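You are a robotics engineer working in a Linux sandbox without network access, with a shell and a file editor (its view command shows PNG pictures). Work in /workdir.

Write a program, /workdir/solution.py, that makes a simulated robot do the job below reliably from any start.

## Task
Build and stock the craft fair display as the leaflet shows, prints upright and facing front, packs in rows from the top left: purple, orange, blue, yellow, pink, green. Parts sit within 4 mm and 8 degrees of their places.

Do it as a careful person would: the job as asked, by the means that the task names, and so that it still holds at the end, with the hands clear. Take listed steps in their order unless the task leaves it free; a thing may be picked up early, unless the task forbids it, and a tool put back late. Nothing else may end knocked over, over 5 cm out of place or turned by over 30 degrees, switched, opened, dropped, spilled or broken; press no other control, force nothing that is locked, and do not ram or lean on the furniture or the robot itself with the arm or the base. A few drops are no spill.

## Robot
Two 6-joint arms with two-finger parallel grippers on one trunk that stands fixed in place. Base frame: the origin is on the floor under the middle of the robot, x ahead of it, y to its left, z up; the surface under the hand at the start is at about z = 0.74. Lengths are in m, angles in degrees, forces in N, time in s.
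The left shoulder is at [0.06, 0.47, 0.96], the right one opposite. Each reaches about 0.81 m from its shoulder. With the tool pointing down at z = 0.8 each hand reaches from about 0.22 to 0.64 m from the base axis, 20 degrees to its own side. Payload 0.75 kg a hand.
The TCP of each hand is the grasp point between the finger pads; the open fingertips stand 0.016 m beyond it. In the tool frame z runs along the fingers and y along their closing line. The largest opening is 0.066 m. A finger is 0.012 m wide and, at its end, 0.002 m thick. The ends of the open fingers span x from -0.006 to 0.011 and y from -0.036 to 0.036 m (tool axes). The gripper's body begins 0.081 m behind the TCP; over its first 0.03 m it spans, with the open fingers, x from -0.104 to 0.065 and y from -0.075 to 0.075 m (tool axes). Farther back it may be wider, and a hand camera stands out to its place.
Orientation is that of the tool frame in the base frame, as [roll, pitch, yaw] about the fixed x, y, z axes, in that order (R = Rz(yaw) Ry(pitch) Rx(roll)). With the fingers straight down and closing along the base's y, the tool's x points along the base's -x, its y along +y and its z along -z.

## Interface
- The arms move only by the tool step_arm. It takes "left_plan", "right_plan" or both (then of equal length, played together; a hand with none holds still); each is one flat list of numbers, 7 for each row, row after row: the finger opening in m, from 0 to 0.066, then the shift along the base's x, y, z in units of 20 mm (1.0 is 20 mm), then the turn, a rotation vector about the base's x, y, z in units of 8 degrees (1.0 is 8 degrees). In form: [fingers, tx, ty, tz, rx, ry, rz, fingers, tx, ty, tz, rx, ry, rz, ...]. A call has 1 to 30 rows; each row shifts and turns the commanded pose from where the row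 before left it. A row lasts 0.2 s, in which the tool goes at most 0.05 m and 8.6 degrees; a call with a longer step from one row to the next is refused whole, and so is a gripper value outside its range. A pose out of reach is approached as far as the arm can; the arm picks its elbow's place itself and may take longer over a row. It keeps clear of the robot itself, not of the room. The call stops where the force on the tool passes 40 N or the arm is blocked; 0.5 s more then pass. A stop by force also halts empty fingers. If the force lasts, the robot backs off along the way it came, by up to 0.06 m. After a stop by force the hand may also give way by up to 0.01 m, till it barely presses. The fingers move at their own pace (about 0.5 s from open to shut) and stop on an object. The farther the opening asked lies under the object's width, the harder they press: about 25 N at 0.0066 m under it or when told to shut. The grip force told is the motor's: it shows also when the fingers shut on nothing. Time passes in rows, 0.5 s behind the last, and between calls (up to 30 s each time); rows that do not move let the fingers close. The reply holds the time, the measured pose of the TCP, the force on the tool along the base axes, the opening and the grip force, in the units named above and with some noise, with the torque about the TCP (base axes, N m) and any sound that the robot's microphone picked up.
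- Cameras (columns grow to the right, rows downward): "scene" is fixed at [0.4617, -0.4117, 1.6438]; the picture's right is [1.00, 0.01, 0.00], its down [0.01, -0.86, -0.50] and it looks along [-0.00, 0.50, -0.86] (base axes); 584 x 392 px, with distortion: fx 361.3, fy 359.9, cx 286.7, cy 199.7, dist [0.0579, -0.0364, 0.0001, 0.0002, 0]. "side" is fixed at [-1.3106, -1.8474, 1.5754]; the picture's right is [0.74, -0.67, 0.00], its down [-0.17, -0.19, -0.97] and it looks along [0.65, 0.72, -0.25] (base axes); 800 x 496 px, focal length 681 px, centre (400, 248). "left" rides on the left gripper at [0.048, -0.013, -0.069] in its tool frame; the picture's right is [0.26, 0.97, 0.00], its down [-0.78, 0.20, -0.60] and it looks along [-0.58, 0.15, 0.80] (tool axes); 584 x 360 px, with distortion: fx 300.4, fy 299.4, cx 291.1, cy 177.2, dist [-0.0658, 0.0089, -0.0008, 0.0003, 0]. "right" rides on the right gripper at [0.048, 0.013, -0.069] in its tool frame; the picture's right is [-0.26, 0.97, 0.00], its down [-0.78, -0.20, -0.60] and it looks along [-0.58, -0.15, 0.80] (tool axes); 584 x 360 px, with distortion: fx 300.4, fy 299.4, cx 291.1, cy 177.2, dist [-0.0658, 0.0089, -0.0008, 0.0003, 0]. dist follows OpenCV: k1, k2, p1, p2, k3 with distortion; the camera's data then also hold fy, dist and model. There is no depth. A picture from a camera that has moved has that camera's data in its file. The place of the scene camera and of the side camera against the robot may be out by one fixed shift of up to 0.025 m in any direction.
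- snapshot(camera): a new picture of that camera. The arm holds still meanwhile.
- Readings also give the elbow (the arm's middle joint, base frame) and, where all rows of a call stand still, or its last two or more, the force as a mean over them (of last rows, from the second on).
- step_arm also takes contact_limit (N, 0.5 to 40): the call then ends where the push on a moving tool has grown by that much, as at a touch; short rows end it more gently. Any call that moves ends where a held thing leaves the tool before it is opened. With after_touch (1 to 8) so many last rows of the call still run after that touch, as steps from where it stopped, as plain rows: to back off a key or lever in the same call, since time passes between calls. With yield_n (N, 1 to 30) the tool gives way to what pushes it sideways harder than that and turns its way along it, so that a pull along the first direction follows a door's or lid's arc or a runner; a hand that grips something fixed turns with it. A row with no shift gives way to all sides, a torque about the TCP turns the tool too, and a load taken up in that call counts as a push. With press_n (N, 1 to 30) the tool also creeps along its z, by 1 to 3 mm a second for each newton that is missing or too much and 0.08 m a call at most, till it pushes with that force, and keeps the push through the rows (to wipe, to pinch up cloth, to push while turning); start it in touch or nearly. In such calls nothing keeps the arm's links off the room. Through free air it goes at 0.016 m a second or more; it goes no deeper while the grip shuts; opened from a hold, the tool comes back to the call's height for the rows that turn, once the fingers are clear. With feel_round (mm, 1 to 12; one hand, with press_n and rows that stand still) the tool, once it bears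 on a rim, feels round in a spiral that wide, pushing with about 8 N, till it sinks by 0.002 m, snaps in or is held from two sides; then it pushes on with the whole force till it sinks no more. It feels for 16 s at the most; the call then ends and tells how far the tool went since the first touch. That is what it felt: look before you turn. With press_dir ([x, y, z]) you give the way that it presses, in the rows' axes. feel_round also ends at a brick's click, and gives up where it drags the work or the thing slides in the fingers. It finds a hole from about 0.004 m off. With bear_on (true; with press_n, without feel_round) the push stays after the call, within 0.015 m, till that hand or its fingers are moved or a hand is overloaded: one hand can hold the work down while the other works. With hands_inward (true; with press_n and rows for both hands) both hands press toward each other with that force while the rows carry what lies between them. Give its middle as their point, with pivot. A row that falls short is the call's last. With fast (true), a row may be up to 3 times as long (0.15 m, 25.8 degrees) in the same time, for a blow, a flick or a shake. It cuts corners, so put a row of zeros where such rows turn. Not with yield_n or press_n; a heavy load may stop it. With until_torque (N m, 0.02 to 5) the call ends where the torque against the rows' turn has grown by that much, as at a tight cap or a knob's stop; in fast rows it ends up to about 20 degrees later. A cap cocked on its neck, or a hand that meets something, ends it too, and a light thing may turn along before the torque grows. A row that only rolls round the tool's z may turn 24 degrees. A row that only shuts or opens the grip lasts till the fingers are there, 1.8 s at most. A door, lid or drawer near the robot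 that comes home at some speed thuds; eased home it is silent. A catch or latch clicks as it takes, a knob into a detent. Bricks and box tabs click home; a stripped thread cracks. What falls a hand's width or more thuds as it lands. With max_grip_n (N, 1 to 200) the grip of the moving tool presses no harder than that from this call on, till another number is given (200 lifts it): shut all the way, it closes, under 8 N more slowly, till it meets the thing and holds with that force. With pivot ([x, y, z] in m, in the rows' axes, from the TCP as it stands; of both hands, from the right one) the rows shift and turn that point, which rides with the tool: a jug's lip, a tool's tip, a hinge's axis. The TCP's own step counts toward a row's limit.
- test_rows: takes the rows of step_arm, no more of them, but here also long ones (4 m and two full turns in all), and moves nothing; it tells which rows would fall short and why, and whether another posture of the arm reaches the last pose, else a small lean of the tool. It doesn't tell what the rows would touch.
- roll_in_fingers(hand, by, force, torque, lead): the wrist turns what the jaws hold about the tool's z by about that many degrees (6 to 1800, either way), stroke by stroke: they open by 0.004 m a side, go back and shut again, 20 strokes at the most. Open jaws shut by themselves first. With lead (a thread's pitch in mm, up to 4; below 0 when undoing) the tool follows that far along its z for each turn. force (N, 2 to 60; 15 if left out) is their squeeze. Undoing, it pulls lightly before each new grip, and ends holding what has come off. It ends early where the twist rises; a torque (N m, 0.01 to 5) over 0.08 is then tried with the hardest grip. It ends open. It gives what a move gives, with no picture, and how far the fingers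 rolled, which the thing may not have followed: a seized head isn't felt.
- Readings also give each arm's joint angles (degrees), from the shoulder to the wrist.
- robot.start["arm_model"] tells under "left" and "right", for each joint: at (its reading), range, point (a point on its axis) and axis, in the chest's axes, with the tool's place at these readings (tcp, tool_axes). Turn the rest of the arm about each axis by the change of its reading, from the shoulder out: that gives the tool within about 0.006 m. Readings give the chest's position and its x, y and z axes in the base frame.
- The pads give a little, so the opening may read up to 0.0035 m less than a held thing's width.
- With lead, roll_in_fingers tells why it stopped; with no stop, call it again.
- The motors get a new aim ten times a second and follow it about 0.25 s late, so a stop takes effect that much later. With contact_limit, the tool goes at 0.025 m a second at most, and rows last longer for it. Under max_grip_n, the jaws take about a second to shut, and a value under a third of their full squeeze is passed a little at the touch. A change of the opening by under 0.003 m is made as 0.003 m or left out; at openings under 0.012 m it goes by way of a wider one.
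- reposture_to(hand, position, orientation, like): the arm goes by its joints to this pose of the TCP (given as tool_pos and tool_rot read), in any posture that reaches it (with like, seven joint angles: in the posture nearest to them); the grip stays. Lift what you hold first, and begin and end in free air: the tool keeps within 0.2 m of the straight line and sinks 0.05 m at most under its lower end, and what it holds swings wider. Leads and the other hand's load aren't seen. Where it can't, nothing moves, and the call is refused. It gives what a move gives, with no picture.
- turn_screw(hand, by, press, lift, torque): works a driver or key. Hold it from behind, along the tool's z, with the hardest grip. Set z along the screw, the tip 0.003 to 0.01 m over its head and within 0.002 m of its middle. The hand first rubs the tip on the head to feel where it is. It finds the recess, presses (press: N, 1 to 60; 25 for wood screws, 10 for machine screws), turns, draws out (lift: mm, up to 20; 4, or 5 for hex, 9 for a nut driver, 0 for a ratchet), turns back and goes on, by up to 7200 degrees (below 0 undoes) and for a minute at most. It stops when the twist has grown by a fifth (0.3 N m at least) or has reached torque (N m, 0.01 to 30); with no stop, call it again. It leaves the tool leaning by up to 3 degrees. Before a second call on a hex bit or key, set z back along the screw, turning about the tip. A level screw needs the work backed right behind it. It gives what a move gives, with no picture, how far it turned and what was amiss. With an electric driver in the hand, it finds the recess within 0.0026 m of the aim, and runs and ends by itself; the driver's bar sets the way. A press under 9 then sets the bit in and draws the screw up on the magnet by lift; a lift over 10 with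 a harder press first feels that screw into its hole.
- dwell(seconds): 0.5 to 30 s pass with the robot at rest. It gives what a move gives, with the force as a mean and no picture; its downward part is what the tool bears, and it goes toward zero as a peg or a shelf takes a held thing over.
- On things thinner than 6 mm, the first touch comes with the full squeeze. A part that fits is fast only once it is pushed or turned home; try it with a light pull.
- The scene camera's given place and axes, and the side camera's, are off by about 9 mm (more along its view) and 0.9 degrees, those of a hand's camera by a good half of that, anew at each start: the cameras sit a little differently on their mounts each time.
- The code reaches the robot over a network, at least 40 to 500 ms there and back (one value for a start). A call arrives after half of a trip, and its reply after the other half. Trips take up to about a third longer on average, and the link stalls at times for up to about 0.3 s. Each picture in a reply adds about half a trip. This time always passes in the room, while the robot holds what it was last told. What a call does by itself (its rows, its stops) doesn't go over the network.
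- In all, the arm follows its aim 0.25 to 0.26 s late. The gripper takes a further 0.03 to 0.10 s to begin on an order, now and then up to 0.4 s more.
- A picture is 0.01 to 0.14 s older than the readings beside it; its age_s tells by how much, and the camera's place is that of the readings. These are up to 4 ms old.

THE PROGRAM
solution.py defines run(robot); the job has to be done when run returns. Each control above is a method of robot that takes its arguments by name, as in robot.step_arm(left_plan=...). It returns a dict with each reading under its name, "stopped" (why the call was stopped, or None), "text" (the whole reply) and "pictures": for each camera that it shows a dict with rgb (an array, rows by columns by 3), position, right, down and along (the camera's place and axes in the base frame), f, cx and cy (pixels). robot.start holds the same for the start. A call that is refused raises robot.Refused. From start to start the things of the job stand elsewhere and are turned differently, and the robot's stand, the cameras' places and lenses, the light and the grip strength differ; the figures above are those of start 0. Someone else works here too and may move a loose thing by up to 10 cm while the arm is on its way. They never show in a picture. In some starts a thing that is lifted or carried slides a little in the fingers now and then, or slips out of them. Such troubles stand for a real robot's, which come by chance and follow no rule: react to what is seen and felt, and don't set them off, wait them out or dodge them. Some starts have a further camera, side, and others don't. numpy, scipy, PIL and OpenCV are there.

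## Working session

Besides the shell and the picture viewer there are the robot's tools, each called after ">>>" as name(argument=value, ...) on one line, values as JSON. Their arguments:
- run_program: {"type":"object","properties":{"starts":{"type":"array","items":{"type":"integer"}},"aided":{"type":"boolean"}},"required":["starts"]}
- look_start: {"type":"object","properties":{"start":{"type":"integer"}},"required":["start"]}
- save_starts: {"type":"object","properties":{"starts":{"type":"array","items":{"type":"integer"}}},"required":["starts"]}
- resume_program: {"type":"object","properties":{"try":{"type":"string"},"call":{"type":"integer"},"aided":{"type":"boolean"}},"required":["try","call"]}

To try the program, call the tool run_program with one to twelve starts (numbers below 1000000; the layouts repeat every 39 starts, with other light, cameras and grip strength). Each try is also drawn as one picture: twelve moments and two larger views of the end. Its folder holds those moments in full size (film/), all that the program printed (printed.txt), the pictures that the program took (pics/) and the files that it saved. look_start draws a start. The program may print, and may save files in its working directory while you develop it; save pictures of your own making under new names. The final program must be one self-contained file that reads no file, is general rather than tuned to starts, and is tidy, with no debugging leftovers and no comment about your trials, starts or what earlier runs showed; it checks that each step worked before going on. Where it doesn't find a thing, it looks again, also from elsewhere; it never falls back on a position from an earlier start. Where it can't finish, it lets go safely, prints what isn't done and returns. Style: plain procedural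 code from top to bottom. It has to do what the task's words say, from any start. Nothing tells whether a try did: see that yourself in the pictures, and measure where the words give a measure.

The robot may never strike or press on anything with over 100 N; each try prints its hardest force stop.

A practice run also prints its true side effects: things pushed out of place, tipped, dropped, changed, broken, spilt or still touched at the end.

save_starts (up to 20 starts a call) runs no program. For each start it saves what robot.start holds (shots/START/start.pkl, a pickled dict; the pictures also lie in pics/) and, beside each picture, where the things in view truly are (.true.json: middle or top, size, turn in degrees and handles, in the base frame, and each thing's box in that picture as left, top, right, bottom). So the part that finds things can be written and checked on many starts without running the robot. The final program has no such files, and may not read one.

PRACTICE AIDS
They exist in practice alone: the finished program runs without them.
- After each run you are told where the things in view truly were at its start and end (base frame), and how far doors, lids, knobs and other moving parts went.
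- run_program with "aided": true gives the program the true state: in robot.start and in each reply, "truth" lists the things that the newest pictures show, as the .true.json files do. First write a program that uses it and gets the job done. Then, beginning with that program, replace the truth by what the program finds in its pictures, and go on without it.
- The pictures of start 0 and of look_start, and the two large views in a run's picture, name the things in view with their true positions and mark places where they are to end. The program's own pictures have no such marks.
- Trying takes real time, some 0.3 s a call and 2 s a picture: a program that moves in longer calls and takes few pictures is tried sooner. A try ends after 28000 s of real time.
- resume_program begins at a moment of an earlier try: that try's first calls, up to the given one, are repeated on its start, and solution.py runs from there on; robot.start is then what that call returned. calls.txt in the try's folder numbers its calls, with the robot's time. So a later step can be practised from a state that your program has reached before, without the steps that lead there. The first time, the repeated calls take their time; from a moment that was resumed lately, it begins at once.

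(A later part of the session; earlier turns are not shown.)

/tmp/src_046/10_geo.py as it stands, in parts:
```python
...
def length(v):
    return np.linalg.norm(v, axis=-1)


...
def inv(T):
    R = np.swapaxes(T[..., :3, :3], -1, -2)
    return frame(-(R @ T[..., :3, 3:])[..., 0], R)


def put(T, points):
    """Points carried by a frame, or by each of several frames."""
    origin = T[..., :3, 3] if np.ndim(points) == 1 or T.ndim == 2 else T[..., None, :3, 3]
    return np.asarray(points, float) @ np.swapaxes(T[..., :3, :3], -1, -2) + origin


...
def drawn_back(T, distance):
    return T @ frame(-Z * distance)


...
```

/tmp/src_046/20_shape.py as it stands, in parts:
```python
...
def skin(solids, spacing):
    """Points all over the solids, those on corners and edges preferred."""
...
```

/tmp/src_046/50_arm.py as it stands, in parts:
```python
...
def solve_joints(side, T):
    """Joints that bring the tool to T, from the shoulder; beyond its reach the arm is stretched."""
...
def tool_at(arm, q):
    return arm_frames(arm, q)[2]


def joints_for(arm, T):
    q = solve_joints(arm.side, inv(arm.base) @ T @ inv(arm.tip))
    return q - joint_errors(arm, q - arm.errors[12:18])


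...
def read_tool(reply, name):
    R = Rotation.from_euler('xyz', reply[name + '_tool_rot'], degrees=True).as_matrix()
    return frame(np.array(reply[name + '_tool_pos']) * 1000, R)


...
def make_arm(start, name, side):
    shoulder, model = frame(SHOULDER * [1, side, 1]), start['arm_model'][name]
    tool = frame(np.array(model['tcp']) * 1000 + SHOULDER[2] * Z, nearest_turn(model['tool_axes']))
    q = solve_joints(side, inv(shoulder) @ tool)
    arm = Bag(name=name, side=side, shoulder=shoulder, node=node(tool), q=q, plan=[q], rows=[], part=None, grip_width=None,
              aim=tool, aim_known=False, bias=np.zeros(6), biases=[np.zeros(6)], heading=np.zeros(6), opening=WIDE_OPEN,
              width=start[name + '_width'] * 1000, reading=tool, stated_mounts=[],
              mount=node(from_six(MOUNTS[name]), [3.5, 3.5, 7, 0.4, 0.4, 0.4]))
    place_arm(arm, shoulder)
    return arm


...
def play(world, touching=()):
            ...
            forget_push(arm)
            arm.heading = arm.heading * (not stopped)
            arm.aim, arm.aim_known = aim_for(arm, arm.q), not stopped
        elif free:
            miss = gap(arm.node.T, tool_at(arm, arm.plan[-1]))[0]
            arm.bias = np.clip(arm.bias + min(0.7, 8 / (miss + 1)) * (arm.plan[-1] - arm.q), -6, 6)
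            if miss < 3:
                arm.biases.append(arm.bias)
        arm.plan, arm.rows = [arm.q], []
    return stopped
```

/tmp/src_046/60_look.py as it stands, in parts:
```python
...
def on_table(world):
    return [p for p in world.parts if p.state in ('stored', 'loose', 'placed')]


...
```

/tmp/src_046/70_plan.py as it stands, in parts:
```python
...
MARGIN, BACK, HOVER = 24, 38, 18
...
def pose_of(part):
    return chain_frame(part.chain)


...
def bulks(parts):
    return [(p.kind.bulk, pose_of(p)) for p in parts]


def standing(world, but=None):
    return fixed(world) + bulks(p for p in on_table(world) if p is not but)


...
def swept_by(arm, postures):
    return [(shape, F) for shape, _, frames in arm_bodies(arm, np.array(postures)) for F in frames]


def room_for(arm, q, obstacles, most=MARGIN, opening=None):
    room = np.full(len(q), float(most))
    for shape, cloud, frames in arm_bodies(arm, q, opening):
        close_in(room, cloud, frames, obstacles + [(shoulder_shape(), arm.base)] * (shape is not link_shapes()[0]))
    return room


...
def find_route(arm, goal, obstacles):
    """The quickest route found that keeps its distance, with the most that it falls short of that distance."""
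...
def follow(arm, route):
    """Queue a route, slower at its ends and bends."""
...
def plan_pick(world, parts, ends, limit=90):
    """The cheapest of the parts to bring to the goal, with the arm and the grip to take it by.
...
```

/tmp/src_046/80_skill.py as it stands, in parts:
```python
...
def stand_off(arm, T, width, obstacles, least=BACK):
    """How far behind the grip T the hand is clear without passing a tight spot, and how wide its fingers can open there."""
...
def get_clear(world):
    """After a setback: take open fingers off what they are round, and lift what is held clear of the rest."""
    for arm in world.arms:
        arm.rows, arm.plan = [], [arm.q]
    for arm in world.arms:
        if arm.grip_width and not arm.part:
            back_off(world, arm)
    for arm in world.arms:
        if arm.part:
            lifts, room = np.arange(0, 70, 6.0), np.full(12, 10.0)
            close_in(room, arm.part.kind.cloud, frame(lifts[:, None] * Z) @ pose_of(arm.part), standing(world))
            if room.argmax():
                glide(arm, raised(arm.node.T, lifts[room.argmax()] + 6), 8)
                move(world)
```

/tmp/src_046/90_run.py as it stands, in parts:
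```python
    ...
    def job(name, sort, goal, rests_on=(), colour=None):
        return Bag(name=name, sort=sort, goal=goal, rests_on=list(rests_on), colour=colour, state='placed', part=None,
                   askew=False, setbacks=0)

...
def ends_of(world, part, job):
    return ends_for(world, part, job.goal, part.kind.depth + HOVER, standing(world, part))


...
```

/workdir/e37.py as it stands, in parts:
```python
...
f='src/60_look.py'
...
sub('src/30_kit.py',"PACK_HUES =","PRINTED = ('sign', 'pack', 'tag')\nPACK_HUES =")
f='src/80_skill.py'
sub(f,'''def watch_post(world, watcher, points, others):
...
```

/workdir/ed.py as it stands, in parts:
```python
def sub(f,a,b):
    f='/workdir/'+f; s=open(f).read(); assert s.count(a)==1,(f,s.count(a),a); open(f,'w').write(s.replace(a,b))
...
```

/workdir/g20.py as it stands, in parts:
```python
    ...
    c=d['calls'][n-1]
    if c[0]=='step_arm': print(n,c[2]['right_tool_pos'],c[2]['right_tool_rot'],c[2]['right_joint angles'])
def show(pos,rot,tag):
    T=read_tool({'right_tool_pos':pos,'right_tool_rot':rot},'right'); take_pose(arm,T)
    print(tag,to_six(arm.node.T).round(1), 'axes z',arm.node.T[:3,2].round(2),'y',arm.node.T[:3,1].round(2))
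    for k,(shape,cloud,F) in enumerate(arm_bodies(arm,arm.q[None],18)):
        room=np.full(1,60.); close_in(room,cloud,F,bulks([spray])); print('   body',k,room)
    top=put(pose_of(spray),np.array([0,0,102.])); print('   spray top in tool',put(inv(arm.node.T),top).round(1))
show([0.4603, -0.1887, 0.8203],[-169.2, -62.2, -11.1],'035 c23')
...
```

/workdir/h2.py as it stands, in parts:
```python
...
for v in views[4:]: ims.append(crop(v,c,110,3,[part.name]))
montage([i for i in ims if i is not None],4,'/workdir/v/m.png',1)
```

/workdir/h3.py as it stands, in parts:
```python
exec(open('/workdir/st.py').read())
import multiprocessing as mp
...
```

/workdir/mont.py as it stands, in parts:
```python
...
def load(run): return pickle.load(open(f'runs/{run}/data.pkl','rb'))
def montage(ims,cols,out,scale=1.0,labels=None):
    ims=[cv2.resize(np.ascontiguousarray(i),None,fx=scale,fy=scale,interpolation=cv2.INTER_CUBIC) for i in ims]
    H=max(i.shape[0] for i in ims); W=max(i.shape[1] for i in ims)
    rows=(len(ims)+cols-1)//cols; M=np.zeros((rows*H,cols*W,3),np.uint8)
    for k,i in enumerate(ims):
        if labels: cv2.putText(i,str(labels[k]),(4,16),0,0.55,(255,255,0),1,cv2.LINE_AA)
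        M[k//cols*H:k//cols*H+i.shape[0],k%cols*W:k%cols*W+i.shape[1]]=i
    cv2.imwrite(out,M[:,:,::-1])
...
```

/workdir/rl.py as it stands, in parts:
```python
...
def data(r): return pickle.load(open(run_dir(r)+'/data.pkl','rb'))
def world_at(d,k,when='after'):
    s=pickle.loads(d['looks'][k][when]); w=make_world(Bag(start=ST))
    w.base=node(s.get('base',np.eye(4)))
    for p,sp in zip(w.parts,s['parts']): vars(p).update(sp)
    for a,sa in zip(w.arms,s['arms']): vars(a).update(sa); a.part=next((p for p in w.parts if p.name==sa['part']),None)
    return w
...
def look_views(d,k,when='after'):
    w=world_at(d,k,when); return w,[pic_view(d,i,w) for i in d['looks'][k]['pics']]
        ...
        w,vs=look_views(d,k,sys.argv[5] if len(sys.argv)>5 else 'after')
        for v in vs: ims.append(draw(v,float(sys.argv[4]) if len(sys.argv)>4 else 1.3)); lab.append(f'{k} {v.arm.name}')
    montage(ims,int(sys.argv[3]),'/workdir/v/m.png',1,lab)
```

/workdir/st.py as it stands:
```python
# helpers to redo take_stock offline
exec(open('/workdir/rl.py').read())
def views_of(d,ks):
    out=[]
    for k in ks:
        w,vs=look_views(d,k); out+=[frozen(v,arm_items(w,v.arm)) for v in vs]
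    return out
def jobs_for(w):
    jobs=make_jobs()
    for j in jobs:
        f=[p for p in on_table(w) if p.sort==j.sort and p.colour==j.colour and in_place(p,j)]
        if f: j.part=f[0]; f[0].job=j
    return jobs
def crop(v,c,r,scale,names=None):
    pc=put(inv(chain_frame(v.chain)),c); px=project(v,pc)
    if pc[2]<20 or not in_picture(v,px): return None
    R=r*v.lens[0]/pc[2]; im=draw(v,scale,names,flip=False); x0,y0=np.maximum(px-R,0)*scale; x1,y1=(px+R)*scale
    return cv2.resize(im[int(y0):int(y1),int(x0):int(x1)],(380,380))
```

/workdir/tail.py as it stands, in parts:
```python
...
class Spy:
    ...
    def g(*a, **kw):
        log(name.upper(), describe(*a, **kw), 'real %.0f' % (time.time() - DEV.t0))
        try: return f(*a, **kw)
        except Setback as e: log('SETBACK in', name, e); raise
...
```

```bash
cd /workdir; cat > h4.py <<'EOF'
exec(open('/workdir/st.py').read())
d=data('046_start182')
w=world_at(d,38); arm=w.arms[1]; sp=[p for p in w.parts if p.name=='spray'][0]; pk=[p for p in w.parts if p.name=='pack 4'][0]
jobs=jobs_for(w); job=next(j for j in jobs if not j.part); print(job.name)
plan=plan_pick(w,[pk],ends_of(w,pk,job)); g=plan.grip; T=pose_of(pk)@g.lean@g.T[0]; print(plan.cost,T.round(2))
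obs=bulks([sp]); print('spray top',np.vstack(sp.kind.bulk.solids)[:,2].max(), [ (s[:,2].min().round(),s[:,2].max().round(),length(s[:,:2]).max().round()) for s in sp.kind.bulk.solids])
for b in (0,12,25,38,50,62,74,86,98,110):
    q=joints_for(arm,drawn_back(T,b)[None]); print(b,drawn_back(T,b)[:3,3].round(),room_for(arm,q,obs,60,66).round(1), room_for(arm,q,standing(w,pk),60,66).round(1), put(inv(drawn_back(T,b))@pose_of(sp),100*Z).round())
back,op=stand_off(arm,T,g.width[0],standing(w),BACK+12); print('back',back,op)
goal=joints_for(arm,drawn_back(T,back)); arm.plan=[arm.q]; arm.rows=[]; 
for a in w.arms: a.plan=[a.q]; a.rows=[]
arm.opening=min(arm.opening,op)
route,short=find_route(arm,goal,standing(w)+swept_by(w.arms[0],[w.arms[0].q])); print(np.round(route,1),short)
follow(arm,route)
for q in arm.plan[-12:]: print(tool_at(arm,q)[:3,3].round(),room_for(arm,q[None],obs,60,66).round(1),put(inv(tool_at(arm,q))@pose_of(sp),100*Z).round())
for n in range(217,224):
    name,kw,rep,_=d['calls'][n-1]
    if name!='step_arm': continue
    q=solve_joints(1,inv(arm.shoulder)@read_tool(rep,'right')); print(n,tool_at(arm,q)[:3,3].round(1),room_for(arm,q[None],obs,60,66).round(1),put(inv(tool_at(arm,q))@pose_of(sp),100*Z).round(),rep['right_ft_force'],rep['right_moment'])
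ims=[]
for k in range(30,44):
    ww,vs=look_views(d,k)
    for v in vs:
        c=crop(v,put(pose_of(sp),50*Z),110,2,['spray'])
        if c is not None: ims.append(cv2.putText(c,f'{k} {v.arm.name}',(5,20),0,0.7,(255,255,0),2))
montage(ims[:8],4,'/workdir/v/m.png',1)
EOF
OMP_NUM_THREADS=1 python h4.py; grep -n "look#3[0-9]" runs/046_start182/log.txt | cut -c1-60
```

```text
orange pack
10.394824924792834 [[   0.5     0.      0.87  -29.69]
 [   0.     -1.      0.   -393.  ]
 [   0.87    0.     -0.5    49.21]
 [   0.      0.      0.      1.  ]]
spray top 101.5 [(np.float64(0.0), np.float64(65.0), np.float64(20.0)), (np.float64(66.0), np.float64(80.0), np.float64(12.0)), (np.float64(80.0), np.float64(102.0), np.float64(11.0)), (np.float64(66.0), np.float64(88.0), np.float64(32.0))]
0 [ -30. -393.   49.] [13.2] [6.3] [ -30.  -56. -154.]
12 [ -40. -393.   55.] [12.9] [9.6] [ -30.  -56. -142.]
25 [ -51. -393.   62.] [13.4] [8.8] [ -30.  -56. -129.]
38 [ -63. -393.   68.] [8.] [8.] [ -30.  -56. -116.]
50 [ -73. -393.   74.] [7.9] [7.9] [ -30.  -56. -104.]
62 [ -83. -393.   80.] [6.1] [6.1] [-30. -56. -92.]
74 [ -94. -393.   86.] [3.6] [3.6] [-30. -56. -80.]
86 [-104. -393.   92.] [0.9] [0.9] [-30. -56. -68.]
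98 [-115. -393.   98.] [0.7] [0.7] [-30. -56. -56.]
110 [-125. -393.  104.] [4.7] [4.7] [-30. -56. -44.]
back 50.0 66
[[  40.    53.5   33.8   11.5   79.3  -30.8]
 [  40.    53.5   33.8   11.5   79.3  -30.8]
 [  27.4    4.7  135.8 -120.9   30.7  -37.2]
 [  27.4   25.1  136.6 -141.    45.7  -12.2]] 0.0
[  22. -366.  211.] [60.] [-135.  141. -122.]
[  13. -373.  210.] [60.] [-152.  108. -122.]
[   1. -378.  208.] [57.6] [-162.   73. -118.]
[ -12. -382.  204.] [51.3] [-164.   38. -109.]
[ -28. -385.  197.] [45.7] [-158.    5.  -96.]
[ -46. -389.  188.] [41.8] [-145.  -25.  -79.]
[ -66. -392.  178.] [37.6] [-124.  -49.  -60.]
[ -73. -393.  174.] [35.5] [-117.  -56.  -54.]
[ -71. -395.  156.] [30.5] [-102.  -57.  -66.]
[ -69. -396.  121.] [26.7] [-72. -57. -86.]
[ -71. -394.   85.] [13.1] [ -40.  -56. -101.]
[ -73. -393.   74.] [7.9] [ -30.  -56. -104.]
218 [ -78.  -397.2   75.3] [7.9] [-33. -57. -99.] [-2.8, -2.4, 16.1] [0.91, 1.58, 0.24]
220 [ -45.2 -392.3   77.5] [6.9] [ -44.  -53. -128.] [1.5, -0.2, 24.8] [1.15, 2.33, -0.38]
221 [ -46.3 -393.    75.9] [5.4] [ -44.  -52. -128.] [5.5, 0.8, 30.3] [1.5, 2.81, -0.49]
222 [ -46.5 -392.9   75.4] [5.2] [ -44.  -52. -128.] [4.9, 0.8, 27.8] [1.34, 2.53, -0.53]
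223 [ -80.6 -395.5   92.3] [14.3] [-43. -54. -91.] [4.8, 1.8, -4.3] [0.03, 0.19, 0.1]
222: 364.7   look#30 n163 0.7s known 0.97/1158 r [ 0.2  0.2 
233: 386.6   look#31 n172 0.9s known 0.97/621 l [-0.4  0.6  
245: 400.8   look#32 n182 1.0s known 0.98/732 l [-0.3  0.1 -
251: 406.2   look#33 n186 1.0s known 0.99/755 l [-0.2  0.4 -
258: 415.2   look#34 n188 0.6s known 0.94/910 r [ 0.4 -0.2 -
268: 433.2   look#35 n196 0.7s known 0.96/1379 l [ 0.2  0.2 
280: 450.8   look#36 n205 1.0s known 0.95/913 r [-0.1 -0.5  
289: 461.5   look#37 n213 0.9s known 0.98/907 r [ 0.2 -0.2 -
294: 468.2   look#38 n217 1.1s known 0.96/1452 r [ 0.6 -0.2 
300: 476.8   look#39 n219 0.5s known 0.97/863 r [-0.   0.1  
```

View /workdir/v/m.png

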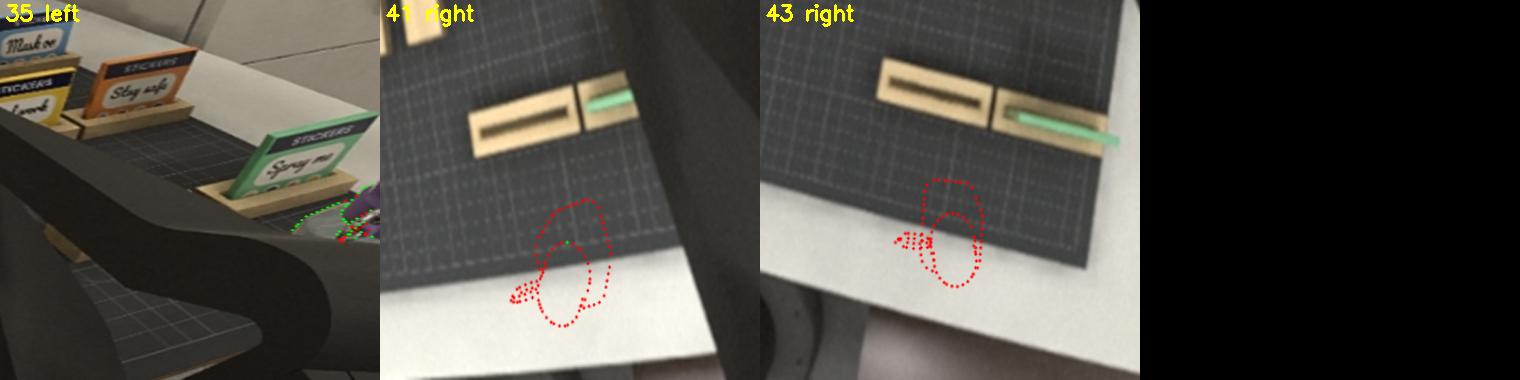

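```bash
cd /workdir; ls runs/046_start182/ runs/046_start182/film; ls *.py | tr '\n' ' '; grep -l palm *.py
```

```text
runs/046_start182/:
calls.txt
data.pkl
film
film.png
log.txt
pics
printed.txt
solution.py

runs/046_start182/film:
00_0s.png
01_30s.png
02_111s.png
03_160s.png
04_281s.png
05_391s.png
06_621s.png
07_854s.png
08_1086s.png
09_1279s.png
10_1593s.png
11_1792s.png
a1.py a2.py b1.py b2.py ba.py bench.py build.py build2.py c1.py d1.py d10.py d11.py d12.py d13.py d14.py d15.py d16.py d17.py d18.py d2.py d20.py d21.py d22.py d23.py d24.py d25.py d26.py d27.py d28.py d29.py d3.py d30.py d31.py d32.py d4.py d5.py d6.py d7.py d8.py d9.py dev.py dl.py e1.py e2.py e3.py e30.py e31.py e32.py e33.py e34.py e35.py e36.py e37.py e38.py e4.py e5.py ed.py f1.py f2.py g1.py g10.py g11.py g12.py g13.py g14.py g15.py g2.py g20.py g21.py g22.py g23.py g24.py g25.py g26.py g27.py g28.py g29.py g3.py g4.py g5.py g6.py g7.py g8.py g9.py h1.py h2.py h3.py h4.py kin0.py lay.py lay2.py lib0.py lu.py m1.py m2.py m3.py m4.py m5.py m6.py m7.py m8.py mont.py p1.py p2.py p3.py pk_fit.py rl.py rp.py rr.py s1.py solution.py sp_fit.py st.py st1.py t1.py t2.py t3.py tail.py tail2.py unused.py up.py w1.py w2.py w3.py x_body.py e33.py
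g26.py
g27.py
solution.py
```

```bash
cd /workdir; n=$(grep -n "DO_JOB top shelf" runs/046_start210/log.txt | head -1 | cut -d: -f1); sed -n "$n,+75p" runs/046_start210/log.txt | cut -c1-230; cat g26.py g27.py | head -60
```

```text
 248.9 DO_JOB top shelf real 698
 248.9 PICK_UP shelf 3 left cost 24.8 lean0 sink0 w20 p[ 0  0 15] a[ 0. -0. -1.] c[ 0.  1. -0.] real 701
 259.2     play n122 l 30 at [-116.8  310.2   73.2] miss [-3.1  0.5 -0.8] dq [ 0.58 -0.48  1.02 -1.3  -0.8   1.29] w 66.0 F [ 6.3 -2.3 -2.5]
 259.2   look#24 n123 0.5s known 0.99/219 l [ 0.1 -0.8  0.   0.1 -0.1 -0.2]
 259.2        shelf 3 loose 0.98/175 at [-115.   314.5    0.3    0.2    0.2    2. ] moved [ 0.1  0.5  0.5  0.1 -0.1  0. ] [  0. -44. -44. -44.]
 261.4     play n124 l 3 at [-116.   310.5   51.4] miss [-1.3  0.   0.2] dq [ 0.15 -0.19  0.31 -0.25 -0.13 -0.03] w 32.1 F [ 0.  -0.2  3.2]
 263.0     play n125 l 4 at [-115.   310.1   24.2] miss [-0.2 -0.4 -0.1] dq [ 0.15 -0.02  0.07 -0.24 -0.11  0.42] w 32.1 F [ 0.5 -1.   1.6]
 264.4     play n126 l 2 at [-115.   310.2   23.8] miss [ 0.   0.1 -0.4] dq [-0.01  0.05  0.01 -0.   -0.07 -0.01] w 18.9 F [ 1.7 -0.3  5.7]
 265.8     play n127 l 3 at [-114.9  310.    47.4] miss [-0.  -0.2 -0.4] dq [-0.12  0.08 -0.05  0.39  0.01 -0.52] w 18.9 F [ 0.  -0.3 -5. ]
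 265.8 HAND_OVER lean0 sink0 w20 p[  0 -38  11] a[0. 0. 1.] c[ 0. -1.  0.] at [-106. -103.  272.  -57.  -13.  -17.] real 727
 265.8   SHORT right 17.1
 265.8 SETBACK in hand_over no free way for the right arm
 265.8 SETBACK in do_job no free way for the right arm
 265.8 GET_CLEAR  real 728
 265.8 DO_JOB top shelf real 728
 265.8 HAND_OVER lean0 sink0 w20 p[  0 100  15] a[ 0.   -0.71 -0.71] c[ 0.   -0.71  0.71] at [ -92. -160.  285.   66.  -67.  -92.] real 728
 271.5   STOPPED stopped in row 19 (left hand): the force on the tool passed its limit at 45 N (the readings are from after the stop); the commanded pose is now the measured one
 271.5     play n128 l 47 at [-96.5 394.8  15.7] miss [  18.6  549.2 -268.7] dq [-61.12 -17.02  56.7   65.57 -13.7   36.7 ] w 19.2 F [ 3.9 -0.3  4.2]
 271.5     play n128 r 28 at [-103.4 -331.4  376.9] miss [  34.2 -149.4  -64.9] dq [-19.45  -9.22  21.09   8.28  -1.47 -47.43] w 65.4 F [3.6 2.3 3.3]
 271.5 SETBACK in hand_over stopped: stopped in row 19 (left hand): the force on the tool passed its limit at 45 N (the readings are from after the stop); the commanded pose is now the measured one
 271.5 SETBACK in do_job stopped: stopped in row 19 (left hand): the force on the tool passed its limit at 45 N (the readings are from after the stop); the commanded pose is now the measured one
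 271.5 GET_CLEAR  real 741
 273.7     play n129 l 7 at [-100.9  390.1   70.3] miss [-4.5 -4.7  0.6] dq [ 0.23 -0.9   1.14  1.31 -0.81 -0.67] w 19.2 F [ 0.1 -0.3 -5.3]
 273.7 DO_JOB top shelf real 747
 273.7 HAND_OVER lean0 sink0 w20 p[  0 100  15] a[ 0.   -0.71 -0.71] c[ 0.   -0.71  0.71] at [-125. -101.  172.   38.  -27. -143.] real 748
 283.6     play n131 l 28 at [-137.1  -92.5  187.4] miss [ 2.4  0.8 -1.7] dq [-0.16  0.42 -0.44 -0.18  0.33  0.17] w 19.2 F [ 0.7 -0.7  0.2]
 283.6     play n131 r 41 at [-102.2 -211.4  289.5] miss [-0.8  2.  -0.9] dq [ 0.05  0.63 -0.81  0.39  1.01 -1.16] w 65.4 F [0.2 1.1 2. ]
 283.6   look#25 n133 1.6s known 0.93/1027 r [ 0.4 -0.6 -0.2 -0.1 -0.  -0. ] l [ 0.2 -0.3  0.2  0.  -0.1 -0. ]
 283.6        shelf 3 held 0.96/265 at [-127.6  -95.9  174.4   33.1   -7.  -142.8] moved [ -0.5  -3.4   7.1 -15.3   0.5   0.1] slip [  0.6  -0.   -7.2   0.5 -15.3  -0. ] [  0. -71. -71. -71.]
 287.8     play n134 r 7 at [ -77.6 -204.4  235.9] miss [ 0.3 -0.6  0.7] dq [-0.2   0.01 -0.02  0.39  0.19 -0.06] w 32.4 F [-7.1 -3.5  0.2]
 289.4     play n135 r 4 at [ -79.7 -187.1  213.1] miss [-0.1  0.3 -1. ] dq [-0.03  0.09  0.12  0.27 -0.11 -0.21] w 32.4 F [-2.4 -1.9  1.9]
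 290.8     play n136 r 2 at [ -79.2 -186.7  212.5] miss [ 0.5  0.4 -0.5] dq [ 0.04  0.12 -0.12 -0.09 -0.07  0.03] w 18.9 F [-0.1 -0.2  3.1]
 292.0     play n137 l 2 at [-137.   -92.3  185.6] miss [-0.3 -0.2 -0.2] dq [ 0.01  0.01 -0.01  0.11 -0.02 -0.26] w 32.1 F [0.  1.7 0.8]
 293.8     play n138 l 5 at [-163.   -81.9  230.2] miss [1.1 0.9 3.5] dq [-0.21 -0.37 -0.02  0.28  0.01 -0.44] w 32.1 F [ 4.4 -9.7  0. ]
 293.8 PUT_IN right lean0 sink0 w20 p[  0 100  15] a[ 0.   -0.71 -0.71] c[ 0.   -0.71  0.71] to [28.  0. 69.] real 799
 297.8     play n139 l 15 at [ -2.7 -11.6 212.1] miss [-0.6 -0.9 -0.2] dq [ 0.11  0.07 -0.14  0.26  0.1  -0.1 ] w 66.0 F [ 0.1 -0.8  3.1]
 297.8     play n139 r 7 at [   3.6 -108.5  141.2] miss [0.9 0.2 0.1] dq [ 0.05  0.41 -1.03 -0.78  0.63  0.69] w 18.9 F [-10.   -5.8   0.5]
 297.8   look#26 n141 1.5s known 0.97/821 l [-0.1 -0.4  0.2  0.1 -0.1 -0. ] r [ 0.2 -0.6  0.  -0.   0.  -0. ]
 297.8        shelf 3 held 0.99/339 at [   2.3    0.   121.4   -0.2   -0.7 -179.6] moved [ 1.   0.4 -0.3 -0.  -0.1  0.2] slip [-0.7 -0.  -0.1  0.3 -0.  -0. ] [  0. -90. -90. -90.]
 297.8        side 2 placed 0.91/44 at [ 0.2 85.1  2.5 -0.1  0.1  0.1] moved [ 0.3 -0.4 -0.1 -0.1  0.1  0.1]
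 297.8        side 1 placed 0.96/158 at [  0.5 -85.    2.4  -0.   -0.   -0. ] moved [ 0.1 -0.2 -0.3  0.1  0.2 -0.1]
 301.2     play n142 r 4 at [  27.8 -108.1  116.1] miss [-0.6  0.2 -0. ] dq [-0.    0.46 -0.99 -0.27  0.9   0.4 ] w 18.9 F [-13.1  -6.4   0.9]
 302.2     play n143 r 1 at [  29.6 -108.5  115.2] miss [ 1.2 -0.1  0.1] dq [-0.02  0.31 -0.69 -0.33  0.24  0.4 ] w 18.9 F [15.2  8.5  0.6]
 303.4     play n144 r 2 at [  28.3 -108.   109.5] miss [-0.1  0.3  0.3] dq [ 0.01  0.3  -0.7  -0.18  0.54  0.24] w 18.9 F [ 0.1 -0.5  2.6]
 304.6     play n145 r 2 at [  28.4 -109.1   99.3] miss [ 0.1 -0.7 -3.8] dq [-0.03  0.18  0.35  0.09 -0.38 -0.18] w 18.9 F [5.1 1.8 0.9]
 306.0     play n146 r 3 at [  28.9 -108.8   94.5] miss [ 0.5 -0.4  3.3] dq [-0.   -0.64  0.63 -0.04 -0.4  -0.32] w 18.9 F [ 1.6 -0.1  2.7]
 307.0     play n147 r 1 at [  27.9 -107.8   93.8] miss [0.2 0.3 2.6] dq [ 0.04 -0.3   0.08 -0.14 -0.03  0.25] w 18.9 F [-11.   -6.2   0.3]
 308.1     play n148 r 2 at [  29.  -107.5   89.6] miss [0.7 0.9 3.5] dq [ 0.05 -0.01 -0.65 -0.29  0.38  0.4 ] w 18.9 F [-9.1 -5.2  0.8]
 308.1   look#27 n150 1.5s known 0.95/787 l [-0.  -0.   0.1  0.  -0.1  0. ] r [ 0.2  0.1  0.5 -0.   0.1 -0. ]
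 308.1        shelf 3 held 0.98/286 at [  29.1    1.7   70.2    0.7    0.2 -179.9] moved [-0.2 -0.6 -0.3 -0.1  0.2 -0. ] slip [-0.8 -0.   0.1  0.1 -0.  -0.2] [   0. -103. -103. -103.]
 308.1        side 2 placed 0.88/43 at [ 0.4 85.   2.5 -0.8  0.   0.1] moved [ 0.1 -0.1 -0.  -0.7 -0.   0. ]
 308.1        side 1 placed 0.86/146 at [  0.4 -85.2   2.5  -0.8   0.1  -0. ] moved [-0.1 -0.2  0.1 -0.8  0.1  0. ]
 311.4     play n151 r 2 at [  30.5 -106.8   89.7] miss [1.7 0.3 0.5] dq [-0.01  0.08 -0.18  0.03 -0.34  0.17] w 31.8 F [4.4 2.8 0.8]
 313.0     play n152 r 4 at [  29.5 -133.2  120.5] miss [-0.5  0.6  4.1] dq [ 0.04 -0.44  0.17  0.12  0.07  0.07] w 31.8 F [12.6  6.3 -2.8]
 313.0   look#28 n154 1.6s known 0.97/998 l [-0.1 -0.2  0.2  0.1 -0.1  0.1] r [ 0.3 -0.3  0.2 -0.   0.1 -0. ]
 313.0        shelf 3 placed 1.00/274 at [29.   0.8 69.   0.1 -0.4  0.1] moved [-0.1 -0.9 -1.3  0.   0.1 -0. ] [   0. -112. -112. -112.]
 313.0        side 2 placed 0.91/44 at [ 0.2 85.   2.4 -0.1  0.2  0.1] moved [-0.2 -0.  -0.   0.7  0.2  0. ]
 313.0        side 1 placed 0.90/128 at [  0.4 -85.    2.6  -0.1   0.   -0. ] moved [ 0.1  0.1  0.1  0.7 -0.   0. ]
 313.0 DO_JOB sign real 857
 313.0 PICK_UP sign left cost 6.0 lean0 sink0 w4 p[ 0 12 54] a[ 0.   -0.87 -0.5 ] c[ 0.   -0.5   0.87] real 857
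 313.0   SHORT left 1.9
 326.7     play n156 l 49 at [ 85.3 363.4  75.3] miss [ 0.6 -1.6 -0.4] dq [ 0.33  0.12 -0.62 -0.73  0.01  0.76] w 15.6 F [-4.2 -0.5  1.6]
 326.7   look#29 n157 0.2s known 0.89/118 l [-0.2  0.4 -0.3  0.   0.  -0. ]
 326.7        sign stored 0.67/3 at [ 85.1 310.1   2.   -0.4   0.4   0.2] moved [ 0.1  0.1 -0.  -0.4  0.4  0.2]
 328.2     play n158 l 2 at [ 85.1 354.9  69. ] miss [-0.3 -1.1 -1.4] dq [ 0.23 -0.06  0.03 -0.58 -0.22  0.4 ] w 15.6 F [1.3 0.9 1.6]
 329.8     play n159 l 4 at [ 85.8 333.   56.7] miss [ 0.4  0.4 -0.3] dq [-0.03  0.39 -0.72 -0.08  0.39  0.68] w 15.6 F [1.4 0.5 2.6]
 331.2     play n160 l 2 at [ 85.5 332.7  56.2] miss [-0.3 -0.3 -0.5] dq [-0.   -0.17  0.52  0.17 -0.29 -0.47] w 2.7 F [5.2 2.  3.6]
 333.0     play n161 l 5 at [ 84.5 332.2  90.4] miss [-1.  -0.5 -1.8] dq [-0.    0.03  0.44  0.2  -0.11 -0.32] w 2.7 F [10.3  2.1 -4.5]
 333.0 PUT_IN left lean0 sink0 w4 p[ 0 13 53] a[ 0.   -0.87 -0.5 ] c[ 0.   -0.5   0.87] to [ 60.   0. 128.] real 892
 342.3     play n163 l 37 at [ 63.3  21.1 248.9] miss [ 2.6 -1.2  0.5] dq [ 0.09  1.3  -2.74 -0.64  0.4   1.15] w 2.7 F [-8.7  3.1  0.2]
 342.3     play n163 r 38 at [-29.7 -11.  200.9] miss [-3.7 -1.  -4.1] dq [-0.03 -1.24  3.41  1.26 -2.82 -1.15] w 66.0 F [1.1 0.9 1.1]
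 342.3   look#30 n165 1.0s known 0.94/663 r [ 0.4  0.2 -0.2 -0.  -0.   0. ] l [-0.   0.  -0.1 -0.1 -0.2 -0. ]
 342.3        sign held 0.88/140 at [ 64.2  -0.4 194.    0.9  -0.8  -0.2] moved [ 0.4  0.7 -0.4  0.7 -0.4 -0.4] slip [ 0.6 -0.2 -0.1 -0.1 -0.7  0.6]
 342.3        side 2 placed 0.94/65 at [ 0.3 85.   2.7 -0.   0.2  0.2] moved [ 0.1  0.1  0.2  0.1 -0.   0.1]
 342.3        side 1 placed 0.90/21 at [  0.5 -84.9   2.7   0.1   0.2   0. ] moved [0.1 0.2 0.1 0.2 0.1 0. ]
 344.7     play n166 l 2 at [ 61.1  25.3 235.2] miss [ 0.4  2.8 -1.3] dq [-0.19 -0.52  1.03 -0.26 -0.2  -0.5 ] w 2.7 F [15.9 -7.1 -0.5]
exec(open('st.py').read())
cands=[]
for r in ('045_start172','045_start176','045_start178'):
    d=data(r)
    for k,L in enumerate(d['looks']):
        if len(L['arms'])<2: continue
        w=world_at(d,k)
        for i in L['pics']:
            name=d['pics'][i][1]; a=w.arms[name=='right']; o=other_arm(w,a)
            cam=a.node.T@a.mount.T; lens=d['pics'][i][3]
            pc=put(inv(cam)@o.node.T,np.array([-30,0,-105.])); eye=put(inv(o.node.T),cam[:3,3])-[-30,0,-105]
            if pc[2]>50 and abs(pc[0]/pc[2])<.75 and abs(pc[1]/pc[2])<.42 and past_fingers(a,pc[None])[0]: cands.append((r,k,i,length(eye),unit(eye)))
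print(len(cands))
ims=[];lab=[]
for want in [(-1,0,0),(-.8,0,.6),(-.6,.7,.3),(-.6,-.7,.3),(0,1,0),(0,-1,0),(-.2,0,1),(-.4,.5,.7)]:
    r,k,i,dist,e=max(cands,key=lambda c:c[4]@unit(np.array(want,float))-c[3]/2500)
    d=data(r); w=world_at(d,k); v=pic_view(d,i,w); o=other_arm(w,v.arm); F=inv(chain_frame(v.chain))@o.node.T; S=4
    im=cv2.resize((255*(np.clip(v.rgb,0,255)/255)**0.5).astype(np.uint8),None,fx=S,fy=S,interpolation=cv2.INTER_CUBIC)
    for j,col in ((0,(255,0,0)),(1,(0,255,0)),(4,(0,128,255))):
        s=palm_shape(o.side).solids[j]
        for a,b in itertools.combinations(s,2):
            if (np.abs(a-b)>1e-6).sum()==1:
                pa,pb=[((project(v,put(F,x))+.5)*S).astype(int) for x in (a,b)]
                cv2.line(im,tuple(map(int,pa)),tuple(map(int,pb)),col,1,cv2.LINE_AA)
    c=(project(v,put(F,np.array([-25,0,-105.])))*S).astype(int); R=int(300*S*95/dist)
    im=cv2.copyMakeBorder(im,R,R,R,R,cv2.BORDER_CONSTANT)[c[1]:c[1]+2*R,c[0]:c[0]+2*R]
    ims.append(cv2.resize(im,(480,480))); lab.append(f'{k} {e.round(1)} {dist:.0f}')
montage(ims,4,'/workdir/v/m.png',1,lab)
exec(open('st.py').read())
import re
np.set_printoptions(precision=0)
S={s:[skin([x],3) for x in palm_shape(s).solids] for s in (-1,1)}
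rows=[]
for f in sorted(glob.glob('runs/03[0145]_start*')+glob.glob('runs/045_start*')):
    if not os.path.exists(f+'/data.pkl'): continue
    d=pickle.load(open(f+'/data.pkl','rb'))
    for k,L in enumerate(d['looks']):
        if len(L['arms'])<2 or not L['parts']: continue
        w=world_at(d,k); a=next((a for a in w.arms if a.part),None)
        if not a or a.name!=L['arms'][1]: continue
        T=a.node.T
        if T[2,3]>230: continue
        best=(99,)
        for i,pts0 in enumerate(S[a.side]):
            pts=put(T,pts0)
            for p in on_table(w):
                if box_distance(p.kind.bulk,put(inv(pose_of(p)),pts)).min()>12: continue
                dd=distance_to(p.kind.bulk,put(inv(pose_of(p)),pts))
                if dd.min()<best[0]: best=(round(float(dd.min()),1),i,p.name,pts0[dd.argmin()].round())
        if best[0]<10: rows.append((best[0],f[5:],k,a.name,a.part.name,round(pose_of(a.part)[2,3],1),*best[1:]))
for r in sorted(rows,key=lambda r:r[0]):
    if '171' not in r[1] or r[2] in (28,): print(*r)
```

```bash
cd /workdir; cat > /tmp/e.py <<'EOF'
exec(open('/workdir/ed.py').read())
sub('src/50_arm.py',"""              width=start[name + '_width'] * 1000, reading=tool, stated_mounts=[],""","""              width=start[name + '_width'] * 1000, reading=tool, stated_mounts=[], sent=(tool, np.zeros(6)),""")
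sub('src/50_arm.py',"""        arm.plan, arm.rows = [arm.q], []
    return stopped
""","""        arm.plan, arm.rows, arm.sent = [arm.q], [], (arm.aim, arm.heading)
    return stopped


def drop_rows(arm):
    \"\"\"Take back the rows that are queued, and the aim that they would have led to.\"\"\"
    arm.plan, arm.rows, (arm.aim, arm.heading) = [arm.q], [], arm.sent
""")
sub('src/80_skill.py',"""        arm.rows, arm.plan = [], [arm.q]
""","""        drop_rows(arm)
""")
EOF
python /tmp/e.py; grep -n "\.aim\b\|\.rows\b" src/*.py | cut -c1-170
cat > h5.py <<'EOF'
exec(open('st.py').read())
from multiprocessing import Pool
SK={}
def sk(shape):
    key=tuple(np.vstack(shape.solids).round(2).ravel())
    if key not in SK: SK[key]=skin(shape.solids,3)
    return SK[key]
def go(f):
    out=[]
    try:
        d=pickle.load(open(f+'/data.pkl','rb')); L=d['looks']
        for k in range(len(L)-1):
            if not L[k]['parts']: continue
            w=world_at(d,k); ob=[(p.name,put(pose_of(p),sk(p.kind.bulk))) for p in on_table(w) if p.state!='loose' or p.sort=='spray']
            ob=[(n,P) for n,P in ob if n!=L[k]['parts'][0] or w.parts[[p.name for p in w.parts].index(n)].state=='placed' and False]
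            if not ob: continue
            P=np.vstack([p for _,p in ob]); N=np.concatenate([[n]*len(p) for n,p in ob])
            for n in range(L[k]['n']-3,L[k+1]['n']-3):
                name,kw,rep,_=d['calls'][n]
                if name!='step_arm': continue
                for a in w.arms:
                    if a.name+'_plan' not in kw: continue
                    q=solve_joints(a.side,inv(a.shoulder)@read_tool(rep,a.name)); T=tool_at(a,q)
                    loc=put(inv(T),P); r=(loc[:,0]>-70)&(loc[:,0]<45)&(np.abs(loc[:,1])<85)&(loc[:,2]>-160)&(loc[:,2]<-60)
                    if r.any(): out.append((f[5:],n+1,k,a.name,a.side,loc[r].astype(np.float32),N[r],rep[a.name+'_ft_force'],rep[a.name+'_moment']))
    except Exception as e: print(f,repr(e)[:80])
    return out
fs=[f for f in sorted(glob.glob('runs/0[234]*_start*')) if os.path.exists(f+'/data.pkl') and int(f[5:8])>=26]
print(len(fs))
with Pool(2) as P: R=sum(P.map(go,fs),[])
pickle.dump(R,open('/tmp/near.pkl','wb')); print(len(R))
EOF
time OMP_NUM_THREADS=1 python h5.py
```

```text
src/50_arm.py:152:        shift, swing = aim[:3, 3] - arm.aim[:3, 3], to_six(aim @ inv(arm.aim))[3:]
src/50_arm.py:154:        arm.rows += [[arm.opening / 1000, *(shift / 20 / n), *(swing / 8 / n)]] * n
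src/50_arm.py:156:        arm.aim = aim
src/50_arm.py:160:    arm.rows += [[arm.opening / 1000, 0, 0, 0, 0, 0, 0]] * rows
src/50_arm.py:191:    moving = [arm for arm in world.arms if arm.rows]
src/50_arm.py:192:    count, stopped = max([len(arm.rows) + 1 for arm in moving], default=0), None
src/50_arm.py:194:        pause(arm, count - len(arm.rows))
src/50_arm.py:196:        reply = world.robot.step_arm(**{arm.name + '_plan': [float(v) for row in arm.rows[first:first + 30] for v in row]
src/50_arm.py:205:        free = arm.rows and all(arm is not other for other in touching)
src/50_arm.py:206:        if (arm.rows and stopped) or (free and not arm.aim_known):
src/50_arm.py:209:            arm.aim, arm.aim_known = aim_for(arm, arm.q), not stopped
src/50_arm.py:215:        arm.plan, arm.rows, arm.sent = [arm.q], [], (arm.aim, arm.heading)
src/50_arm.py:221:    arm.plan, arm.rows, (arm.aim, arm.heading) = [arm.q], [], arm.sent
src/70_plan.py:163:    path, meanwhile = np.vstack([joint_line(arm, a, b)[0] for a, b in zip(route, route[1:])]), other.plan[len(arm.rows):-1]
src/70_plan.py:165:        pause(arm, len(other.rows) - len(arm.rows))
src/70_plan.py:166:    pause(other, max(len(arm.rows) - len(other.rows), 0) * bool(other.rows))
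src/80_skill.py:61:    for row in arm.rows[-2:]:
130
4536
real	1m11.130s
user	2m12.319s
sys	0m2.826s
```

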